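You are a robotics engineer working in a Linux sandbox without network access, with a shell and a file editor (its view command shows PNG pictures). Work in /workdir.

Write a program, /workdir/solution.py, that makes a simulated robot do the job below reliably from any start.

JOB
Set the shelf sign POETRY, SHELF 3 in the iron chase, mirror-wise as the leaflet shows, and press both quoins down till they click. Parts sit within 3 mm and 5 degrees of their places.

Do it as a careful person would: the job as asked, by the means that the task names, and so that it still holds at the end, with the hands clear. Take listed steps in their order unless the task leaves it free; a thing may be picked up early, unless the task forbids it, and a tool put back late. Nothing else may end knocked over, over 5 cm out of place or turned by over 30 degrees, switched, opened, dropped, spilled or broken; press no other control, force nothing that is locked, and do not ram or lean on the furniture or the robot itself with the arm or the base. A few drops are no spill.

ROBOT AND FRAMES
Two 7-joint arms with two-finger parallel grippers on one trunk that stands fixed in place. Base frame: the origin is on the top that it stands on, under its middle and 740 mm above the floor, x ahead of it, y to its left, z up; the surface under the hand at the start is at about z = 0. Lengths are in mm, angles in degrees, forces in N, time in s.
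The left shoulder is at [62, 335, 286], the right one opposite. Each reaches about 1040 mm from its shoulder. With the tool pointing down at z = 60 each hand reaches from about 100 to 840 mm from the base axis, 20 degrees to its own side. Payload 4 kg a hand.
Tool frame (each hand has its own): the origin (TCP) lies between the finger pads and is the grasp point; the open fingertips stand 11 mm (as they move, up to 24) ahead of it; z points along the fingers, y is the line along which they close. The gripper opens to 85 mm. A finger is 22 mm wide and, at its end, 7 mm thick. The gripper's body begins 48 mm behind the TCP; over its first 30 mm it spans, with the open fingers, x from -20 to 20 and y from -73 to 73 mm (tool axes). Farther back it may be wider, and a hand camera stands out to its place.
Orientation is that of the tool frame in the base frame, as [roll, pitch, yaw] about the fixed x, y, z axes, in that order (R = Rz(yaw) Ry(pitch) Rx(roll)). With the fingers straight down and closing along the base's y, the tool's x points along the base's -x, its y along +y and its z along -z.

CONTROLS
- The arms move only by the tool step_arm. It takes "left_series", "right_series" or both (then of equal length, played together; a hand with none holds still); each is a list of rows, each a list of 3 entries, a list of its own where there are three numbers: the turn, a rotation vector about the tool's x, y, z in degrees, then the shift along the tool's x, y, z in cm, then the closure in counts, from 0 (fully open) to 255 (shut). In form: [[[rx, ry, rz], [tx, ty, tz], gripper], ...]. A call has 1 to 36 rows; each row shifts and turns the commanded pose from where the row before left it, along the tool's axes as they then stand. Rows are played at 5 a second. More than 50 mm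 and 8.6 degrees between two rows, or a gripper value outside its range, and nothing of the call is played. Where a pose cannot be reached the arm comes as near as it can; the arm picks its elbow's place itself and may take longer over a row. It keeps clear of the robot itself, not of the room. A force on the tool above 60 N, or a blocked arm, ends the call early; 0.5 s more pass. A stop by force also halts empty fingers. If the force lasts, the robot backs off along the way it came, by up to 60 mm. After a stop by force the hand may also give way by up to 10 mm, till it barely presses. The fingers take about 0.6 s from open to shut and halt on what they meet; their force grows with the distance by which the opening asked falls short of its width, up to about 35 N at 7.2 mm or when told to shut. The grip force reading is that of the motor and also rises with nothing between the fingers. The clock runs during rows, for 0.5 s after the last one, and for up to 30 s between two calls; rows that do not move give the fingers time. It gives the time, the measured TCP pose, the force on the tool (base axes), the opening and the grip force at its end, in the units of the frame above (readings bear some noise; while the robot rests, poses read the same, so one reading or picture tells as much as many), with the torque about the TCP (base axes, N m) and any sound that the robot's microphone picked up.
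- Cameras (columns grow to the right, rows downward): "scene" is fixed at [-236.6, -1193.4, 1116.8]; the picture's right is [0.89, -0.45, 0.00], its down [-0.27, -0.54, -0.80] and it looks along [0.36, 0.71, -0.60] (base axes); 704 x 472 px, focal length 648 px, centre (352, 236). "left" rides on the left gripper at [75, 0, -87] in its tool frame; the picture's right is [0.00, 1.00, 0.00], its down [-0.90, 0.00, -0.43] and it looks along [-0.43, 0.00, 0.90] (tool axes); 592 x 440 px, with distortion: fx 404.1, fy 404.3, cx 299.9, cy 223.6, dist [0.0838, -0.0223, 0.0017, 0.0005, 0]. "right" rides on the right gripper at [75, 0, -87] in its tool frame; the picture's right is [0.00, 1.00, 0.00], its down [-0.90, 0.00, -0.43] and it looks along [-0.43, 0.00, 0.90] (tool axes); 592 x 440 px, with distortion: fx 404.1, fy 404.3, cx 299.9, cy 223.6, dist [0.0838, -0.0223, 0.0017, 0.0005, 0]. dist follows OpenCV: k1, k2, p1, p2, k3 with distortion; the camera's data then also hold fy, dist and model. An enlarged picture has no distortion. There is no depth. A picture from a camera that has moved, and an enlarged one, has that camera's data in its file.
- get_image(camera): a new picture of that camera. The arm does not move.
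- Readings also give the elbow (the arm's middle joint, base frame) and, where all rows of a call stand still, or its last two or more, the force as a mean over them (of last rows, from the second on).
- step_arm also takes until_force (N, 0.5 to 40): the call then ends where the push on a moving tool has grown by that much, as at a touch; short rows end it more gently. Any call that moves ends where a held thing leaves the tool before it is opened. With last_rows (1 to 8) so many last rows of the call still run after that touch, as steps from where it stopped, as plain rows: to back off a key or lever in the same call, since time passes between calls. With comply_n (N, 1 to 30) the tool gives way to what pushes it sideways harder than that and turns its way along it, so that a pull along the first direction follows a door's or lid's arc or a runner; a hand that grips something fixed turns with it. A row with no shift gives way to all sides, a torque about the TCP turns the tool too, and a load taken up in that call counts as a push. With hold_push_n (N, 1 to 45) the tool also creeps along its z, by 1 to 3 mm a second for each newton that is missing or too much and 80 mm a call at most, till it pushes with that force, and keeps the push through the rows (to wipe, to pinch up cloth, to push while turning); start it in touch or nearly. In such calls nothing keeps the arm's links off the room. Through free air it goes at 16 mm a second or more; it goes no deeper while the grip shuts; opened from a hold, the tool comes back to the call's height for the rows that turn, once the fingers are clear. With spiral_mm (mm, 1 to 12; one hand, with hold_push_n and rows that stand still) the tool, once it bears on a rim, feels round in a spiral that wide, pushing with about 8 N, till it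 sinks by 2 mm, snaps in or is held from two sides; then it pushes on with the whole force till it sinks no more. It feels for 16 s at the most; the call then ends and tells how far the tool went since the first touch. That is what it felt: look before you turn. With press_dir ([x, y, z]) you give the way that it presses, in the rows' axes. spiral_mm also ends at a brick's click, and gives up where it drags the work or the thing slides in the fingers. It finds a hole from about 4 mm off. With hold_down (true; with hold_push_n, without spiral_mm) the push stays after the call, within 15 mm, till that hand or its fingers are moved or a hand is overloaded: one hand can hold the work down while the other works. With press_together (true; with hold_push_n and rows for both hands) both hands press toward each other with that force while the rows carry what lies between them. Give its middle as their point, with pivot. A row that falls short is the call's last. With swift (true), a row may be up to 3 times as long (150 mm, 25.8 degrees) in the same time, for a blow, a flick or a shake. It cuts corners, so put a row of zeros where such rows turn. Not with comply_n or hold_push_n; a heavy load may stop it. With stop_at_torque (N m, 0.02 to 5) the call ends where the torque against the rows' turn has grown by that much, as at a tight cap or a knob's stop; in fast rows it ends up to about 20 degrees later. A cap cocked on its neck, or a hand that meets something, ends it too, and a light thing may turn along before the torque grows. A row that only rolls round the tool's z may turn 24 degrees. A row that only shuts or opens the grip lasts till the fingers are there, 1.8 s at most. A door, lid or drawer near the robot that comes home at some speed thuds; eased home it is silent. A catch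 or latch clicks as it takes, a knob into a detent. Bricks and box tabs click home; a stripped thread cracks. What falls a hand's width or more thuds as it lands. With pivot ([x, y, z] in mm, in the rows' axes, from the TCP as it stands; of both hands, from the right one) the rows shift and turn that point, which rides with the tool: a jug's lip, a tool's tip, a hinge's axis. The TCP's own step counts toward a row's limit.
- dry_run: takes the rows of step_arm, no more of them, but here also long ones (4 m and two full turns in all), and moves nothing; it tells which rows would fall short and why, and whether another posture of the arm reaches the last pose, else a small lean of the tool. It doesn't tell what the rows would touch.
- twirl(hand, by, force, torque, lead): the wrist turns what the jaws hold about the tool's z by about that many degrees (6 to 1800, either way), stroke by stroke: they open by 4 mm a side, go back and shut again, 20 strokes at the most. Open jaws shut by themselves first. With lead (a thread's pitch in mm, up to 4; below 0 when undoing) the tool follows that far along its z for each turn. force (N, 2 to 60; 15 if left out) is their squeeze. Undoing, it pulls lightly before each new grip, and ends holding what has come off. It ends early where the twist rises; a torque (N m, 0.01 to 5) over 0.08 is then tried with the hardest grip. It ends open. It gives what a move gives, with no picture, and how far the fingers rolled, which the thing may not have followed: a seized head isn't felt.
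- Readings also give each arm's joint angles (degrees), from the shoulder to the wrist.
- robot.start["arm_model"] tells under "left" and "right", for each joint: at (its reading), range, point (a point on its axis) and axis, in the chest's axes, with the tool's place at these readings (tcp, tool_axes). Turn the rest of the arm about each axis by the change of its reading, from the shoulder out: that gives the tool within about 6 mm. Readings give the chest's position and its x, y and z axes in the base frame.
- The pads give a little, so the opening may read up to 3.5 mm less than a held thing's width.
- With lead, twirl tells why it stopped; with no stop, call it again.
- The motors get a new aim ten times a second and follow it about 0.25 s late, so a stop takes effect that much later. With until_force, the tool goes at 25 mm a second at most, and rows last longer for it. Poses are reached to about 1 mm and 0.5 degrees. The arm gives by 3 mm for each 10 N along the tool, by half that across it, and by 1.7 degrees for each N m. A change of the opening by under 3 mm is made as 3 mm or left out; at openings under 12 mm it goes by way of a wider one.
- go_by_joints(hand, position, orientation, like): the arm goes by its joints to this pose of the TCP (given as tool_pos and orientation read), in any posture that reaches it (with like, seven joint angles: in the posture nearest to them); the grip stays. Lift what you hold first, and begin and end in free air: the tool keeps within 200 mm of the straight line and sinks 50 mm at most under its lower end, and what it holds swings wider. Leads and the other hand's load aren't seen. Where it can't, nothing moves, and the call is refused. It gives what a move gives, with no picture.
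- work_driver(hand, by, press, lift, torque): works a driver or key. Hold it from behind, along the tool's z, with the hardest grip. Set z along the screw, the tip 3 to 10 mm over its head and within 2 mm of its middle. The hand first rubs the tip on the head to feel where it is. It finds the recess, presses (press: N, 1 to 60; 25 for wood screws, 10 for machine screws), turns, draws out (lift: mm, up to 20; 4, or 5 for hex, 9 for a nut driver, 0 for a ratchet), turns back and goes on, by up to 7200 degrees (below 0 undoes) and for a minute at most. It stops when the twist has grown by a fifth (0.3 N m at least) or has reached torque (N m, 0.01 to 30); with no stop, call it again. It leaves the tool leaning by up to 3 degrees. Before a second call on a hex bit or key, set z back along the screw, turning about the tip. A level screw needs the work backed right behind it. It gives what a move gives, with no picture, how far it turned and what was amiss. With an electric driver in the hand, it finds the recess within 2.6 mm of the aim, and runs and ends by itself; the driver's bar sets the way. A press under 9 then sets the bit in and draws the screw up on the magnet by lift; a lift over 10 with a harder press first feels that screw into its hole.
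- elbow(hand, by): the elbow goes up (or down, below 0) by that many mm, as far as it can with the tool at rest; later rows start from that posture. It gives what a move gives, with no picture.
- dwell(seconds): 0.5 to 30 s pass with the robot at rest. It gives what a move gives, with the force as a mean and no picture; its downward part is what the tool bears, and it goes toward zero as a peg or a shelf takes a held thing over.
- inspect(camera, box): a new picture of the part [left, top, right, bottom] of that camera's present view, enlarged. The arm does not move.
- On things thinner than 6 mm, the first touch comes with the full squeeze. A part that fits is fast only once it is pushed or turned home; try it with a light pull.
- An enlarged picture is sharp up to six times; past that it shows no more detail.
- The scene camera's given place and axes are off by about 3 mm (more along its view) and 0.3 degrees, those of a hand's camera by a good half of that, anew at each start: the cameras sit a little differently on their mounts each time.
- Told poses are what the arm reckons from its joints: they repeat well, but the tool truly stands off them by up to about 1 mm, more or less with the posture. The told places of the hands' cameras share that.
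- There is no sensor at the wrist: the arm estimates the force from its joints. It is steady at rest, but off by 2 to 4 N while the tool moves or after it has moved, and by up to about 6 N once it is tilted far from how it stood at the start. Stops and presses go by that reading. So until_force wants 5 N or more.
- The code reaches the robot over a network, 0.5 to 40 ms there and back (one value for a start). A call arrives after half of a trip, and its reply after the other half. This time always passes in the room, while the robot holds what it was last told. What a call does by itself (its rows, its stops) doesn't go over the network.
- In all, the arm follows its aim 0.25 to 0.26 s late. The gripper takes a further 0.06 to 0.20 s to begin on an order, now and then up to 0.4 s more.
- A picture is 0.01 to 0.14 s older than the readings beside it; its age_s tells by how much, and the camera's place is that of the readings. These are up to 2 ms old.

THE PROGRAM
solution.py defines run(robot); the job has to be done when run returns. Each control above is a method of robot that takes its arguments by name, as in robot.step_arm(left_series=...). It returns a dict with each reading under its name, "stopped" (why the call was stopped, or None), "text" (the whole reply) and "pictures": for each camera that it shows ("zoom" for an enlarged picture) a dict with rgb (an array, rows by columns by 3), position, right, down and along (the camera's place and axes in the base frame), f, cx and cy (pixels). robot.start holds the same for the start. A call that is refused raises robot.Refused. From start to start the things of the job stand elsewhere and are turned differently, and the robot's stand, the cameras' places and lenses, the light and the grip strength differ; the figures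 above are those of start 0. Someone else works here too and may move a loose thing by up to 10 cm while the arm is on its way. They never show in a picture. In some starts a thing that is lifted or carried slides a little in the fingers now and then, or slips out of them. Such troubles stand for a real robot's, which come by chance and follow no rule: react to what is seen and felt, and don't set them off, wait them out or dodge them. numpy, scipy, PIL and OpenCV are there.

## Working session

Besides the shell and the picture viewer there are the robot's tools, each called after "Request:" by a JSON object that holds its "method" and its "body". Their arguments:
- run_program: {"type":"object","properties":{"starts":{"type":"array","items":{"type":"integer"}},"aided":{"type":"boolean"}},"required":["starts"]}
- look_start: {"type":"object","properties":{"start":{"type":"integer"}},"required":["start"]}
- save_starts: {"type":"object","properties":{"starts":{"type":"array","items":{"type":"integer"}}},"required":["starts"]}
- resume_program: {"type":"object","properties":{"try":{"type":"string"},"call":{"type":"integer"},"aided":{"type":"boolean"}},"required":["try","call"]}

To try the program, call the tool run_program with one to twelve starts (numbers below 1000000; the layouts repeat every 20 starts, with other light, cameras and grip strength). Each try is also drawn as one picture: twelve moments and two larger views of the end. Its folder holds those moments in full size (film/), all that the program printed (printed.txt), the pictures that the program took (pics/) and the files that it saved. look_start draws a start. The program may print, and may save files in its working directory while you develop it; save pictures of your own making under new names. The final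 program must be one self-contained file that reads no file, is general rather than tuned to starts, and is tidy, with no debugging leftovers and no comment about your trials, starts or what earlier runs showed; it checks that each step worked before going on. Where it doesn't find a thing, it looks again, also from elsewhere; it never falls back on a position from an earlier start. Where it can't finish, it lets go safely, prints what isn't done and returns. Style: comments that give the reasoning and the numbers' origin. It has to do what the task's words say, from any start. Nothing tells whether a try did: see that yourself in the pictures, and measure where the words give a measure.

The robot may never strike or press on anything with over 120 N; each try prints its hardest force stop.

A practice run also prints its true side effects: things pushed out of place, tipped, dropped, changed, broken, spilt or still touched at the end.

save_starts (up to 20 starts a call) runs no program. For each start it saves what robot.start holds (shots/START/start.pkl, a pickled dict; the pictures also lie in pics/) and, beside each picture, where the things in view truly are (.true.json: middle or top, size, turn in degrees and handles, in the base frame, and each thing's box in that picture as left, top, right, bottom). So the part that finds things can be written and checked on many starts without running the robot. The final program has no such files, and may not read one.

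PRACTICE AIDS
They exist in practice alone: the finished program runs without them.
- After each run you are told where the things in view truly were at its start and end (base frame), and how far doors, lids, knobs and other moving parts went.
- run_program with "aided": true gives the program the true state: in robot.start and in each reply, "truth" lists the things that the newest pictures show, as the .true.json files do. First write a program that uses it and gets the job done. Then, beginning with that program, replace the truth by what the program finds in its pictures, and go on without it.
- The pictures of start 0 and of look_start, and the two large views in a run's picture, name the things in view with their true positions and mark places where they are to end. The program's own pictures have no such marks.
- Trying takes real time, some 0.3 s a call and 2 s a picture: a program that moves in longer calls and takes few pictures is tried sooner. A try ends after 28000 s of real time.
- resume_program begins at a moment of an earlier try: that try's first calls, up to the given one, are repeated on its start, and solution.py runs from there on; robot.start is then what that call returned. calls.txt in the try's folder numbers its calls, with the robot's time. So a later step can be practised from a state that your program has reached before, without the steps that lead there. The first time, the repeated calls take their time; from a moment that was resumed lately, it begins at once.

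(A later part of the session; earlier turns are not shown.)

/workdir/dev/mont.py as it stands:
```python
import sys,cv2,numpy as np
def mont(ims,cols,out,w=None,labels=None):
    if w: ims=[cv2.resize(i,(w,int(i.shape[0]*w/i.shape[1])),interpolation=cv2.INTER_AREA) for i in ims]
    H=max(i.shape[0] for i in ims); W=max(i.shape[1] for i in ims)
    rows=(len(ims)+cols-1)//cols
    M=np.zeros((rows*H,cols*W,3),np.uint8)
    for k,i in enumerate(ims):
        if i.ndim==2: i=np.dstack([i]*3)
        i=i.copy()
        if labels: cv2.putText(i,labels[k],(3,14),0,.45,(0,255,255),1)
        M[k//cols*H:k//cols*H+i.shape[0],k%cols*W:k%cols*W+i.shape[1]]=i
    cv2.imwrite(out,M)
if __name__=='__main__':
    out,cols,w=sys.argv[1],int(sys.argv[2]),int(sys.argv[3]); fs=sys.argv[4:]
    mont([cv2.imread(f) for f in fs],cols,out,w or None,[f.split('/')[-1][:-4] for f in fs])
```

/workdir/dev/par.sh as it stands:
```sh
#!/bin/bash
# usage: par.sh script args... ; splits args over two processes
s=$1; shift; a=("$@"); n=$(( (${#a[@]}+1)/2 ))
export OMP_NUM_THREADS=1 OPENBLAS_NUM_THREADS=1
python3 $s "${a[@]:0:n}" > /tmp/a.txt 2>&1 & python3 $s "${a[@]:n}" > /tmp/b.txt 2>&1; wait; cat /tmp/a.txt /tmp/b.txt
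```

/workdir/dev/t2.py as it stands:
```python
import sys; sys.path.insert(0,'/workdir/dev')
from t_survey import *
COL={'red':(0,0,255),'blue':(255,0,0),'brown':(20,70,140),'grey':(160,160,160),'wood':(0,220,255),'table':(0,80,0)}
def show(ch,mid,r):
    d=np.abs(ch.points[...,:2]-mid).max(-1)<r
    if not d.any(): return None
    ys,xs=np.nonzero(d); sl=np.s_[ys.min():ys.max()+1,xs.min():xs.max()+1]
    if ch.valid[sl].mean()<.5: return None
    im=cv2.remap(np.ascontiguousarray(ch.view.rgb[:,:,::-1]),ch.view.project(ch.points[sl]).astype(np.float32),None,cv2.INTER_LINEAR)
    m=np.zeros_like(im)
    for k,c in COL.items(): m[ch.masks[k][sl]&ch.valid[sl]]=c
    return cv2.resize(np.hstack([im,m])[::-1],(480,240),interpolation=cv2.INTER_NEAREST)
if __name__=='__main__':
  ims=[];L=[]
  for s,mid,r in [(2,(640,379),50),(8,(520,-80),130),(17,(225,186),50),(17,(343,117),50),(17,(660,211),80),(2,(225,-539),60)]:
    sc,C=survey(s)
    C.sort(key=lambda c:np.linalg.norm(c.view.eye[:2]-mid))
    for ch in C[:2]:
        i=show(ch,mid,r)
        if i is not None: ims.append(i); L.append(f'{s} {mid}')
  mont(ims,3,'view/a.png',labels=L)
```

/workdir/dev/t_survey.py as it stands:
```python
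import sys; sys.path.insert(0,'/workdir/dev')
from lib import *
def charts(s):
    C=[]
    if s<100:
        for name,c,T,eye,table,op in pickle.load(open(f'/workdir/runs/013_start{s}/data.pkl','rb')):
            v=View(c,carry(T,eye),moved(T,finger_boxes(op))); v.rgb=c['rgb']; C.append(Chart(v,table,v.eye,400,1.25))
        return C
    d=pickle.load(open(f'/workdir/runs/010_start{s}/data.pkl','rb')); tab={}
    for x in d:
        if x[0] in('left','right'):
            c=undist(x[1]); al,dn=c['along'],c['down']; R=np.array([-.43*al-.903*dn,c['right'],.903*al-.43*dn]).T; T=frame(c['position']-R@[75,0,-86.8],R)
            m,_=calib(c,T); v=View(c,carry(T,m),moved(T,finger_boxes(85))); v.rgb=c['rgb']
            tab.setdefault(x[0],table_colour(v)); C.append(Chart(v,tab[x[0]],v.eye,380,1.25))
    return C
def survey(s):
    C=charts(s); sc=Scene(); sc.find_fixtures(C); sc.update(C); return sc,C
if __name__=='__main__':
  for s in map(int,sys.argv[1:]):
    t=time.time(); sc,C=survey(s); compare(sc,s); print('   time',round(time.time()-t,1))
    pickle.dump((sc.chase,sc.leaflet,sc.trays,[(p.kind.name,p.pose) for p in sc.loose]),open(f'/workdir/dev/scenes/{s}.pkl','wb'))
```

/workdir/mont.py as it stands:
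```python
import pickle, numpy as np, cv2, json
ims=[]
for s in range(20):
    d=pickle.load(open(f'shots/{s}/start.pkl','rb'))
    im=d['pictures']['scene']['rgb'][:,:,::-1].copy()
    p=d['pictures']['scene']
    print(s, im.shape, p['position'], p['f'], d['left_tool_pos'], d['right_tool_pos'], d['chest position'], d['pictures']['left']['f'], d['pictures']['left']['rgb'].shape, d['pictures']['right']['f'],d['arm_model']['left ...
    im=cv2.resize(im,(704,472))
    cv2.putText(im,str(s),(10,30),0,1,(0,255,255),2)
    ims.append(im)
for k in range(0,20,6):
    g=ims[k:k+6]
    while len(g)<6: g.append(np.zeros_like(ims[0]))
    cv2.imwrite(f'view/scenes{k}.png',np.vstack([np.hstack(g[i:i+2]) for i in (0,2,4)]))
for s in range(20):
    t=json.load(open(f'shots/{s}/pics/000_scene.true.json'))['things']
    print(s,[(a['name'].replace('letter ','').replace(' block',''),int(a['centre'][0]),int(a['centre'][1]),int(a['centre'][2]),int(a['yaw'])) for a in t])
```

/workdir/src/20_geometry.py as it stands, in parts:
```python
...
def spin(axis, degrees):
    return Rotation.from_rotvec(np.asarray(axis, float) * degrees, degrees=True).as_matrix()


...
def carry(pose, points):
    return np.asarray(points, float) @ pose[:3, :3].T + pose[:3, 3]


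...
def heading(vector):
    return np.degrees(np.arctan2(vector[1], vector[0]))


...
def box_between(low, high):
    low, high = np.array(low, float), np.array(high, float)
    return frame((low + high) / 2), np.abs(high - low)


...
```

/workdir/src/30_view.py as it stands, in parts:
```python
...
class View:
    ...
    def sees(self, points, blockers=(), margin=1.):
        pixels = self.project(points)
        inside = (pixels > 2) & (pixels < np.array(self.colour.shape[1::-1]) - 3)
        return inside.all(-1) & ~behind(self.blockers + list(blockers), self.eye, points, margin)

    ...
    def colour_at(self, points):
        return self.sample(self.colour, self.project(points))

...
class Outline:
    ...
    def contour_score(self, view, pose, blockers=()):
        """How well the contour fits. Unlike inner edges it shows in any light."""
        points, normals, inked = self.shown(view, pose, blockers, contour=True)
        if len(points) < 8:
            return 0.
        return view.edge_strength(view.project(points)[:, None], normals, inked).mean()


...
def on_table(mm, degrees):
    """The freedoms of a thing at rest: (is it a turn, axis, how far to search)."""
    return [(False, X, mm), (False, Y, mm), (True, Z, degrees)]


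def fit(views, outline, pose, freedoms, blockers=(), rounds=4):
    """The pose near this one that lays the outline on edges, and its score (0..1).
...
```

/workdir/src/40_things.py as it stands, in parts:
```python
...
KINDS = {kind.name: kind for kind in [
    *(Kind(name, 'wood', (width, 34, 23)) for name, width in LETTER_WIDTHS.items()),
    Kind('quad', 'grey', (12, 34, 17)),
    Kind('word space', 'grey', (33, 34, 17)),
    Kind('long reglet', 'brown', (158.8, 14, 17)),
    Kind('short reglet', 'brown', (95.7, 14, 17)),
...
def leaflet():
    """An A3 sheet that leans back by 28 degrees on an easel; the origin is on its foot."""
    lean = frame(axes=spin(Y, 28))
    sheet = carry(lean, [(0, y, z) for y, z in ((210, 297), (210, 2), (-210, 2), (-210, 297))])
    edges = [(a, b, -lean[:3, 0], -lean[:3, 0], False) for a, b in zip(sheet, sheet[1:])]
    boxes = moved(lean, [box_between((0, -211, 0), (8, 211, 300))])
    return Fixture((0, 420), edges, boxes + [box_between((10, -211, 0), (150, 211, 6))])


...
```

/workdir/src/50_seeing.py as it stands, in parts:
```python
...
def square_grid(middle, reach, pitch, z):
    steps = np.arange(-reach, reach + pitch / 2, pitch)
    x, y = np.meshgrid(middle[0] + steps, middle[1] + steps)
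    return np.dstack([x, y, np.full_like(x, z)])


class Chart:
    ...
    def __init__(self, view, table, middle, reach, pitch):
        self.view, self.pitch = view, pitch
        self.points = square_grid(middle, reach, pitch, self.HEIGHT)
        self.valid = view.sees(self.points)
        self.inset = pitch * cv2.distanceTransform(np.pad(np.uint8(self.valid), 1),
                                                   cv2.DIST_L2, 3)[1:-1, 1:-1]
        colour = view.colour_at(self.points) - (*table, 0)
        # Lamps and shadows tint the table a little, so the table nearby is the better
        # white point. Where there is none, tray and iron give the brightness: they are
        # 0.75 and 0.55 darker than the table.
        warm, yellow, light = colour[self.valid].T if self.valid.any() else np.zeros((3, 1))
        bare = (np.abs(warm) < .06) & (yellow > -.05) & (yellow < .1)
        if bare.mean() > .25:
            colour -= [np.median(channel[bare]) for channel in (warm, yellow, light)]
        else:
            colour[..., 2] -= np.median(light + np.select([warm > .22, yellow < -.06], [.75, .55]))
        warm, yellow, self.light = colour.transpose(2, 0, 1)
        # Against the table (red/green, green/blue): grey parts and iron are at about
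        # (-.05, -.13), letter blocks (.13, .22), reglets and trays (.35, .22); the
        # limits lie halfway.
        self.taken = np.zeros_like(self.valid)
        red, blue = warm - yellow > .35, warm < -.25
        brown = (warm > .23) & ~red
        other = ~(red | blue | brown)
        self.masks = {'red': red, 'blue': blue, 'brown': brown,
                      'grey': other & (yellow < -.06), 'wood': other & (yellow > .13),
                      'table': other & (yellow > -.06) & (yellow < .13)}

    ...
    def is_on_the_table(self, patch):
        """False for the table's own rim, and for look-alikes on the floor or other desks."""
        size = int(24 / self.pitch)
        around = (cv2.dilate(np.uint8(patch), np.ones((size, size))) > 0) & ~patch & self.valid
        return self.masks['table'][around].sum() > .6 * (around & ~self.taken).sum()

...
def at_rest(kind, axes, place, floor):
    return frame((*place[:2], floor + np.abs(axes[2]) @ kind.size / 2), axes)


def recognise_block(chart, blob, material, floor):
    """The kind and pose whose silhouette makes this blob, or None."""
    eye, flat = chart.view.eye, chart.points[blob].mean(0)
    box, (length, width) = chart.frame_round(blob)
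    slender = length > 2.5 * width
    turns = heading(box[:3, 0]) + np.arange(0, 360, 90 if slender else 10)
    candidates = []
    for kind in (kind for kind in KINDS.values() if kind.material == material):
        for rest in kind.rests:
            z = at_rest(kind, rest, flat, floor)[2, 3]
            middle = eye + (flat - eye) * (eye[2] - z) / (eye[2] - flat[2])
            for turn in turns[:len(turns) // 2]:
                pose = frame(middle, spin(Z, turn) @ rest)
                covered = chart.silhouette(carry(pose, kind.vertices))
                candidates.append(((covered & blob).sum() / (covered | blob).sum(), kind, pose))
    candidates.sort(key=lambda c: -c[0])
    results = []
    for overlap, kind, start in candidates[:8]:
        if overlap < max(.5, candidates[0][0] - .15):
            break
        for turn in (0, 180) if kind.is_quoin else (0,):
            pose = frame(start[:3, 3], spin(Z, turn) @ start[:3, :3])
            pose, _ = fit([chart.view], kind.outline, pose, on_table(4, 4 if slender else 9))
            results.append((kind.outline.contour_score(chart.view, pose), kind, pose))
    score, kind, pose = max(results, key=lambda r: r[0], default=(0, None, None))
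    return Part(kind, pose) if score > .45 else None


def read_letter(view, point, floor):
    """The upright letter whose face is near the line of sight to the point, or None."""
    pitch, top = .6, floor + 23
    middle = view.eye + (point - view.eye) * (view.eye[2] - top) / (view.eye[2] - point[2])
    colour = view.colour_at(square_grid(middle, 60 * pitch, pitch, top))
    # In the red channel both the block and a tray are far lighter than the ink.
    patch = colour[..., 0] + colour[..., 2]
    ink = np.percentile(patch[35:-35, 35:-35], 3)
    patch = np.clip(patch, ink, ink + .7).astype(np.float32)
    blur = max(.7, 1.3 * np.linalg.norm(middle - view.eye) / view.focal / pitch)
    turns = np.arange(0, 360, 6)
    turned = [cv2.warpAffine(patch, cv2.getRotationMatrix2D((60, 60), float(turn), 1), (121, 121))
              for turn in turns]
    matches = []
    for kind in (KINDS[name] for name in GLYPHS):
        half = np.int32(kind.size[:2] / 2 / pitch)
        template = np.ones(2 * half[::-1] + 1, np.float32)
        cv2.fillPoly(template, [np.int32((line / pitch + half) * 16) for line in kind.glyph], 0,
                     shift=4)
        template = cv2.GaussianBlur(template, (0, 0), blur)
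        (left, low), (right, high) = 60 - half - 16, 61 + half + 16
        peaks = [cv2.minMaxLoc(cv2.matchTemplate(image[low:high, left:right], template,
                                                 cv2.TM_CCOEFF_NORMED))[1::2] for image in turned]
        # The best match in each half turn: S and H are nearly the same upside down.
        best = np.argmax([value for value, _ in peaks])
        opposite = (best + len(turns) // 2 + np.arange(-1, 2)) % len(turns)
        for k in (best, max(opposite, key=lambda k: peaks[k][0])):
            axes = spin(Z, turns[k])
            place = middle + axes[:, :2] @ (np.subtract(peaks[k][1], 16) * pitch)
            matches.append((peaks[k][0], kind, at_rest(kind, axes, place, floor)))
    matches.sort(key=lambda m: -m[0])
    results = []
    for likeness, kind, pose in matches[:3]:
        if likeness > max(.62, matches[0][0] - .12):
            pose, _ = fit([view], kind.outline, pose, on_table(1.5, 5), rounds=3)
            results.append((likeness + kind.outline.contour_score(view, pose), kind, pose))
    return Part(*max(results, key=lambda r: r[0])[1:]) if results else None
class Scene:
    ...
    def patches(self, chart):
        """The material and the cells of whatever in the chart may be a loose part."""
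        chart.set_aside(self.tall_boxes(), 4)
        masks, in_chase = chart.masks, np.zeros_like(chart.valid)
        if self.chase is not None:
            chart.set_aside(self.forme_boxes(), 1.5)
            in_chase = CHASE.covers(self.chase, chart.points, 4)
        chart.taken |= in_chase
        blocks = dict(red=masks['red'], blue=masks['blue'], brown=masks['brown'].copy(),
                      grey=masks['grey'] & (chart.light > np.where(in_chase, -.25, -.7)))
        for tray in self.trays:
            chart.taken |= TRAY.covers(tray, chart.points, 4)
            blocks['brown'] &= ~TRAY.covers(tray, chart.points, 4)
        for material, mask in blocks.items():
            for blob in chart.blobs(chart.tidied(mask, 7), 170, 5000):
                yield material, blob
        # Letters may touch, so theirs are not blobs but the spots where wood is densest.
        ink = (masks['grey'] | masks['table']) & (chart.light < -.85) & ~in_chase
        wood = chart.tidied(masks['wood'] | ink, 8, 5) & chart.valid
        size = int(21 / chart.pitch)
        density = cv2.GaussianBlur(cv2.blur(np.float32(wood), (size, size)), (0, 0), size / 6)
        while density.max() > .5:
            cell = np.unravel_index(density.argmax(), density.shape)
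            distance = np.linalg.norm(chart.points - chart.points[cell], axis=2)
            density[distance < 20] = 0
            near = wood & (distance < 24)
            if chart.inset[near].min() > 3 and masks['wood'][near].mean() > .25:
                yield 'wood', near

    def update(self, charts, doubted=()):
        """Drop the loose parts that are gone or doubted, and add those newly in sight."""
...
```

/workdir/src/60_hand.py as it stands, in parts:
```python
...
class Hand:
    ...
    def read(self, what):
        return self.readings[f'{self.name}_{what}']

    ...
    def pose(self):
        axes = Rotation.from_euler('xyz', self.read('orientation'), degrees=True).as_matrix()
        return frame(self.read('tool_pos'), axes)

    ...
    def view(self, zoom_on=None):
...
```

View /workdir/view/a.png

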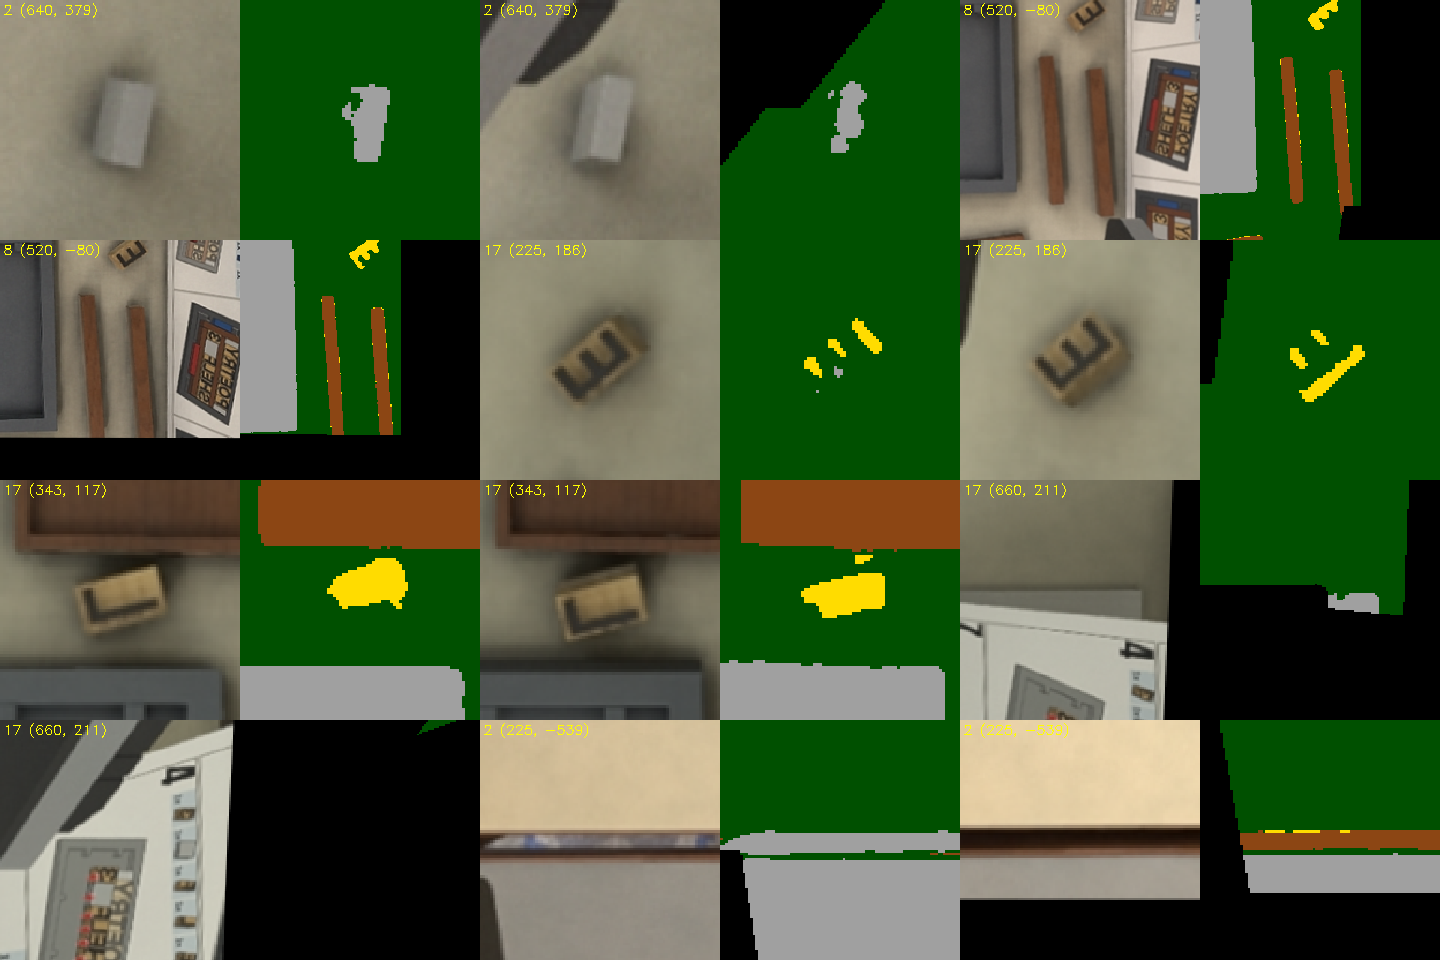

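```bash
cd /workdir; cat > dev/t3.py <<'E'
import sys; sys.path.insert(0,'/workdir/dev')
from t_survey import *
for s in map(int,sys.argv[1:]):
    sc,C=survey(s)
    for h,cs in(('L',C[:3]),('R',C[3:])):
        R={k:[] for k in('tray','wood','grey','iron','red','blue','ink','brown')}
        for ch in cs:
            v=ch.view
            def col(P):
                P=np.array(P,float); 
                if not v.sees(P).all(): return None
                c=v.colour_at(P[None])[0]
                g=square_grid(P.mean(0),120,6,0); ok=v.sees(g); t=v.colour_at(g)[ok]; 
                m=ch.view.colour_at(ch.points)[ch.masks['table']&ch.valid&(np.abs(ch.points-P.mean(0))[...,:2].max(-1)<150)]
                return c-np.median(m,0)
            for t in sc.trays:
                c=col(carry(t,[(x,y,6) for x in(-60,-20,20,60) for y in(-40,0,40)]))
                if c is not None: R['tray'].append(np.median(c,0))
            c=col(carry(sc.chase,[(x,y,4) for x in(-60,-20,20,60) for y in(-30,0,30)]))
            if c is not None: R['iron'].append(np.median(c,0))
            for p in sc.loose:
                if p.kind.name=='L': c=col(carry(p.pose,[(-3,0,9),(-3,6,9)])); k='wood'
                elif p.kind.name=='T': c=col(carry(p.pose,[(-7,-5,9),(7,-5,9)])); k='wood'
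                elif p.kind.material!='wood': c=col([p.place+Z*7]); k=p.kind.material
                else: continue
                if c is not None: R[k].append(c.mean(0))
        print(s,h,' '.join(f'{k}{np.median(x,0).round(2)}' for k,x in R.items() if x).replace(' ',' '))
E
dev/par.sh dev/t3.py 2 6 7 8 12 13 14 15 16 17 18 19 | sed 's/0\././g; s/  */ /g'| cut -c1-200
```

```text
2 L tray[ .31 .18 -.87] wood[ .12 .22 -.11] grey[-.04 -.12 . ] iron[-.07 -.15 -.49] red[ .81 -.08 -.9 ] blue[-.42 -.56 -.57] brown[ .33 .21 -.57]
2 R tray[ .34 .23 -.63] wood[ .12 .22 -.12] grey[-.05 -.13 .05] iron[-.08 -.16 -.47] red[ .77 -.07 -.85] blue[-.38 -.53 -.53] brown[ .31 .18 -.65]
6 L tray[ .31 .16 -.89] wood[ .12 .16 -.1 ] grey[-.05 -.14 .12] iron[-.07 -.17 -.52] red[ .53 -.13 -.39] blue[-.53 -.6 -.76] brown[ .33 .19 -.61]
6 R tray[ .33 .21 -.65] wood[ .12 .21 -.08] grey[-.03 -.11 .02] iron[-.07 -.16 -.58] red[ .82 -.08 -.75] blue[-.44 -.54 -.68] brown[ .33 .22 -.65]
7 L tray[ .3 .13 -.84] wood[ .13 .21 -.14] grey[-.05 -.14 .13] iron[-.08 -.17 -.45] blue[-.44 -.59 -.51] brown[ .31 .17 -.56]
7 R tray[ .33 .2 -.67] wood[ .1 .13 -.52] grey[-.05 -.14 .1 ] iron[-.08 -.18 -.46] red[ .74 -.09 -.86] brown[ .31 .19 -.53]
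8 L tray[ .33 .17 -.86] wood[ .13 .21 -.16] grey[-.03 -.12 .1 ] iron[-.07 -.16 -.43] red[ .91 -.06 -.92] blue[-.4 -.56 -.54] brown[ .32 .19 -.53]
8 R tray[ .34 .23 -.68] wood[ .12 .22 -.15] grey[-.04 -.13 .06] iron[-.07 -.16 -.49] red[ .87 -.06 -.88] blue[-.38 -.55 -.52] brown[ .33 .21 -.6 ]
12 L tray[ .31 .15 -.8 ] wood[ .13 .21 -.1 ] grey[-.04 -.11 .2 ] iron[-.07 -.16 -.48] red[ .66 -.12 -.72] blue[-.44 -.6 -.6 ] brown[ .3 .15 -.69]
12 R tray[ .33 .21 -.71] wood[ .12 .23 -.19] grey[-.04 -.13 .15] iron[-.07 -.16 -.48] red[ .82 -.07 -.92] blue[-.45 -.59 -.6 ] brown[ .32 .18 -.68]
13 L tray[ .34 .18 -.81] wood[ .12 .21 -.09] grey[-.04 -.13 .09] iron[-.07 -.16 -.56] red[ .83 -.05 -.96] blue[-.38 -.55 -.5 ] brown[ .34 .21 -.63]
13 R tray[ .34 .22 -.67] wood[ .12 .22 -.14] grey[-.04 -.1 -.05] iron[-.07 -.16 -.58] red[ .8 -.08 -.93] brown[ .35 .2 -.67]
14 L tray[ .33 .17 -.83] wood[ .12 .23 -.08] grey[-.04 -.13 .15] iron[-.07 -.16 -.51] red[ .77 -.05 -.91] blue[-.41 -.57 -.59] brown[ .35 .21 -.59]
14 R tray[ .34 .23 -.66] wood[ .11 .2 -.08] grey[-.05 -.14 .13] iron[-.08 -.16 -.48] red[ .85 -.04 -1.01] brown[ .33 .21 -.66]
15 L tray[ .31 .15 -.83] wood[ .14 .21 -.14] grey[-.05 -.14 .22] iron[-.08 -.16 -.39] blue[-.4 -.58 -.51] brown[ .3 .16 -.54]
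15 R tray[ .31 .19 -.69] wood[ .14 .22 -.23] grey[-.05 -.13 .14] iron[-.08 -.17 -.43] red[ .68 -.08 -.76] blue[-.4 -.57 -.51] brown[ .31 .19 -.6 ]
16 L tray[ .31 .17 -.78] wood[ .13 .22 -.11] grey[-.05 -.14 .1 ] iron[-.08 -.17 -.44] red[ .83 -.06 -.93] blue[-.36 -.53 -.65] brown[ .31 .2 -.59]
16 R tray[ .33 .21 -.6 ] wood[ .13 .21 -.18] grey[-.04 -.14 .11] iron[-.08 -.17 -.47] red[ .86 -.05 -1. ] brown[ .33 .2 -.68]
17 L tray[ .29 .12 -.78] wood[.13 .21 .02] grey[-.05 -.14 .24] iron[-.08 -.17 -.36] red[ .62 -.1 -.6 ] blue[-.37 -.55 -.58] brown[ .3 .17 -.48]
17 R tray[ .31 .19 -.61] wood[ .13 .21 -.16] grey[-.06 -.14 .24] iron[-.08 -.16 -.37] red[ .74 -.07 -.77] blue[-.39 -.55 -.56] brown[ .3 .15 -.54]
18 L tray[ .3 .14 -.86] wood[ .12 .21 -.08] grey[-.05 -.14 .1 ] iron[-.07 -.16 -.47] red[ .69 -.09 -.78] blue[-.43 -.59 -.5 ] brown[ .31 .17 -.53]
18 R tray[ .33 .21 -.63] wood[ .13 .23 -.15] grey[-.05 -.14 .12] iron[-.08 -.17 -.49] red[ .82 -.04 -.93] blue[-.46 -.6 -.46] brown[ .33 .18 -.59]
19 L tray[ .32 .18 -.82] wood[ .12 .23 -.08] grey[-.05 -.12 .16] iron[-.07 -.17 -.52] red[ .81 -.07 -.84] blue[-.42 -.57 -.55] brown[ .32 .2 -.68]
19 R tray[ .34 .22 -.68] wood[ .13 .23 -.16] grey[-.04 -.13 .08] iron[-.07 -.16 -.51] red[ .89 -.05 -.92] blue[-.42 -.58 -.56] brown[ .32 .2 -.65]
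```

```bash
cd /workdir; python3 - <<'E'
s=open('src/50_seeing.py').read()
s=s.replace('''        ink = (masks['grey'] | masks['table']) & (chart.light < -.85) & ~in_chase
''','''        # Ink is darker than a tray, or much darker than all that lies round it.
        dip = cv2.morphologyEx(chart.light, cv2.MORPH_BLACKHAT,
                               np.ones((int(30 / chart.pitch) | 1,) * 2))
        ink = (masks['grey'] | masks['table']) & ((chart.light < -.85) | (dip > .55)) & ~in_chase
''')
s=s.replace('''                      'grey': other & (yellow < -.06), 'wood': other & (yellow > .13),
                      'table': other & (yellow > -.06) & (yellow < .13)}''','''                      'grey': grey, 'wood': wood, 'table': other & ~grey & ~wood}''')
s=s.replace('''        other = ~(red | blue | brown)
''','''        other = ~(red | blue | brown)
        grey = other & (yellow < -.06)
        wood = other & ~grey & (warm + yellow > .18)
''')
s=s.replace("masks['wood'][near].mean() > .25","masks['wood'][near].mean() > .15")
s=s.replace("> .6 * (around","> .7 * (around")
s=s.replace("max(.5, candidates[0][0] - .15)","max(.4, candidates[0][0] - .15)")
s=s.replace('''            pose, _ = fit([chart.view], kind.outline, pose, on_table(4, 4 if slender else 9))
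            results.append((kind.outline.contour_score(chart.view, pose), kind, pose))''','''            pose, _ = fit([chart.view], kind.outline, pose, on_table(5, 4 if slender else 9))
            # In a near tie, a part more likely lies on its broad face than not.
            score = kind.outline.contour_score(chart.view, pose)
            results.append((score + .04 * abs(pose[2, 2]) * (not kind.is_quoin), kind, pose))''')
s=s.replace('''        (left, low), (right, high) = 60 - half - 16, 61 + half + 16''','''        (left, low), (right, high) = 60 - half - slack, 61 + half + slack''')
s=s.replace("np.subtract(peaks[k][1], 16)","np.subtract(peaks[k][1], slack)")
s=s.replace("    pitch, top = .6, floor + 23\n","    pitch, slack, top = .6, 22, floor + 23\n")
open('src/50_seeing.py','w').write(s)
s=open('src/40_things.py').read()
s=s.replace("box_between((10, -211, 0), (150, 211, 6))","box_between((10, -211, 0), (195, 211, 6))")
open('src/40_things.py','w').write(s)
E
dev/par.sh dev/t_survey.py 2 6 7 8 12 13 14 15 16 17 18 19 100 101 103 104 105 109 110 111 | grep -v '   time' | sed 's/err .*\] \[.chase/[chase/' | cut -c1-420
```

```text
2 missing {} extra [] trays 2 leaf ([569.0, 89.0], 2.2) [chase [1.6 0.4] -0.2', 'P [-3.7 -0.7 -0.5] 1', 'O [-3.   0.7 -0.5] 1', 'quad [-4.1 -0.1 -0.5] 4', 'long reglet [ 3.  -0.7 -0.5] 0', 'S [-3.1  1.2 -0.5] 2']
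6 missing {'T': 1} extra [('L', [182.0, 225.0]), ('L', [58.0, -105.0])] trays 2 leaf ([519.0, 43.0], -0.3) [chase [ 0. -0.] -0.3', 'MISS T [44.0, -113.0, 12.0]']
7 missing {} extra [] trays 2 leaf ([517.0, 87.0], -0.6) [chase [ 0.4 -0. ] -0.1', 'P [-0.1  3.4 -0.5] 1', 'O [-1.9  2.7 -0.5] 0']
8 missing {'long reglet': 1, 'quad': 1} extra [('something', [636.0, -350.0])] trays 2 leaf ([572.0, -71.0], -0.1) [chase [-1.5 -2.1] -0.6', 'O [-1.4 -2.9 -0.5] 0', 'Y [-0.7 -3.1 -0.5] 0', 'MISS quad [634.0, -345.0, 9.0]']
12 missing {} extra [] trays 2 leaf ([572.0, -20.0], 0.1) [chase [-1.   0.7] -0.3', 'word space [-1.   2.  -0.5] 6']
13 missing {} extra [] trays 2 leaf ([567.0, -22.0], 1.6) [chase [0.5 1.2] -0.4']
14 missing {} extra [] trays 2 leaf ([526.0, 60.0], 0.5) [chase [-1.   0.3] -0.3']
15 missing {} extra [] trays 2 leaf ([571.0, -80.0], 1.8) [chase [ 0.8 -0.1] -0.0']
16 missing {'blue quoin': 1} extra [] trays 2 leaf ([569.0, 84.0], 0.1) [chase [-0.2 -1.1] -0.0']
17 missing {} extra [] trays 2 leaf ([515.0, 4.0], 0.4) [chase [ 0.7 -0.2] -0.1', 'L [ 5.8  8.9 -0.5] 176']
18 missing {} extra [] trays 2 leaf ([524.0, -21.0], -0.1) [chase [ 0.8 -1.3] -0.1', 'quad [ 1.4 -0.  -0.5] 7']
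19 missing {} extra [] trays 2 leaf ([568.0, 93.0], -1.4) [chase [ 0.5 -1.2] -0.4', 'E [ 2.7  1.3 -0.5] 0', 'word space [ 1.2 -1.1 -0.5] 90']
100 missing {} extra [] trays 2 leaf ([570.0, 113.0], -0.9) [chase [-1.1  1.8] 0.2']
101 missing {'Y': 1, 'long reglet': 1} extra [('short reglet', [279.0, -239.0]), ('short reglet', [219.0, 10.0]), ('short reglet', [124.0, -18.0]), ('something', [611.0, -238.0])] trays 1 leaf ([560.0, -14.0], 0.7) [chase [-0.5  2.2] 0.4', 'MISS Y [447.0, -380.0, 18.0]', 'MISS long reglet [165.0, -8.0, 9.0]', 'word space [-2.5 -1.1 -0.5] 89']
103 missing {'R': 1, 'Y': 1, 'quad': 1} extra [] trays 1 leaf ([575.0, 48.0], 0.1) [chase [-3.1 -0.9] -0.2', 'MISS R [475.0, -311.0, 18.0]', 'MISS Y [488.0, -154.0, 18.0]', 'MISS quad [410.0, -171.0, 15.0]', 'H [-2.  -2.6 -0.5] 0', 'L [-3.2 -1.2 -0.5] 2', 'word space [-2.9 -0.7 -0.5] 3']
104 missing {'E': 1} extra [('L', [199.0, 257.0]), ('L', [510.0, 170.0])] trays 2 leaf ([574.0, -21.0], -0.4) [chase [ 1.1 -2.2] -0.5', 'quad [ 0.6 -1.5 -0.5] 7', 'MISS E [529.0, 170.0, 12.0]', 'E [ 2.4 -1.9 -0.5] 0']
105 missing {} extra [] trays 2 leaf ([560.0, -77.0], -1.2) [chase [-0.  -0.3] -0.1']
109 missing {} extra [] trays 2 leaf ([572.0, 30.0], -0.0) [chase [-1.2  0.6] -0.2', 'word space [-1.4 -0.2 -0.5] 89']
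110 missing {} extra [] trays 2 leaf ([569.0, -41.0], 1.0) [chase [ 0.8 -1.7] -0.1', 'word space [-3.2 -0.  -0.5] 0']
111 missing {} extra [] trays 2 leaf ([574.0, -19.0], 0.2) [chase [ 0.8 -0.9] -0.1', 'H [ 0.9  2.4 -0.5] 178']
```

```bash
cd /workdir; python3 - <<'E'
s=open('src/50_seeing.py').read()
s=s.replace('''            density[distance < 20] = 0
            near = wood & (distance < 24)
            if chart.inset[near].min() > 3 and masks['wood'][near].mean() > .15:
''','''            near = wood & (distance < 24)
            whole = chart.inset[near].min() > 3
            density[distance < (20 if whole else 35)] = 0
            if whole and masks['wood'][near].mean() > .15:
''')
open('src/50_seeing.py','w').write(s)
E
cat > dev/t4.py <<'E'
import sys; sys.path.insert(0,'/workdir/dev')
from t2 import *
import lib
ims=[];L=[]
for s,mid,r in [(16,(180,300),150),(17,(343,117),50),(8,(634,-345),50),(101,(410,-280),160),(103,(440,-220),160),(101,(165,-8),100)]:
    sc,C=survey(s)
    C.sort(key=lambda c:np.linalg.norm(c.view.eye[:2]-mid))
    for ch in C[:2]:
        i=show(ch,mid,r)
        if i is not None: ims.append(i); L.append(f'{s} {mid}')
        if s==17:
            for m,p in sc.patches(ch):
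                c=ch.points[p].mean(0)
                if np.linalg.norm(c[:2]-mid)<40:
                    q=read_letter(ch.view,c,0); print(m,c,q and (q.kind.name,q.place,heading(q.pose[:3,0]),q.kind.outline.contour_score(ch.view,q.pose)))
            k=KINDS['L']; P,_=fit([ch.view],k.outline,at_rest(k,spin(Z,-76),(343,117),0),on_table(3,5)); print(P[:3,3],k.outline.contour_score(ch.view,P))
mont(ims,3,'view/a.png',labels=L)
E
python3 dev/t4.py
```

```text
wood [347.1  122.49  10.  ] ('L', array([348.72, 125.9 ,  11.5 ]), np.float64(99.6388888888889), np.float64(0.7104386795861989))
[343.64 116.22  11.5 ] 0.7600179282963299
wood [345.31 120.25  10.  ] ('L', array([347.35, 130.55,  11.5 ]), np.float64(108.11111111111111), np.float64(0.6358448185525332))
[343.81 117.83  11.5 ] 0.7542162487915932
```

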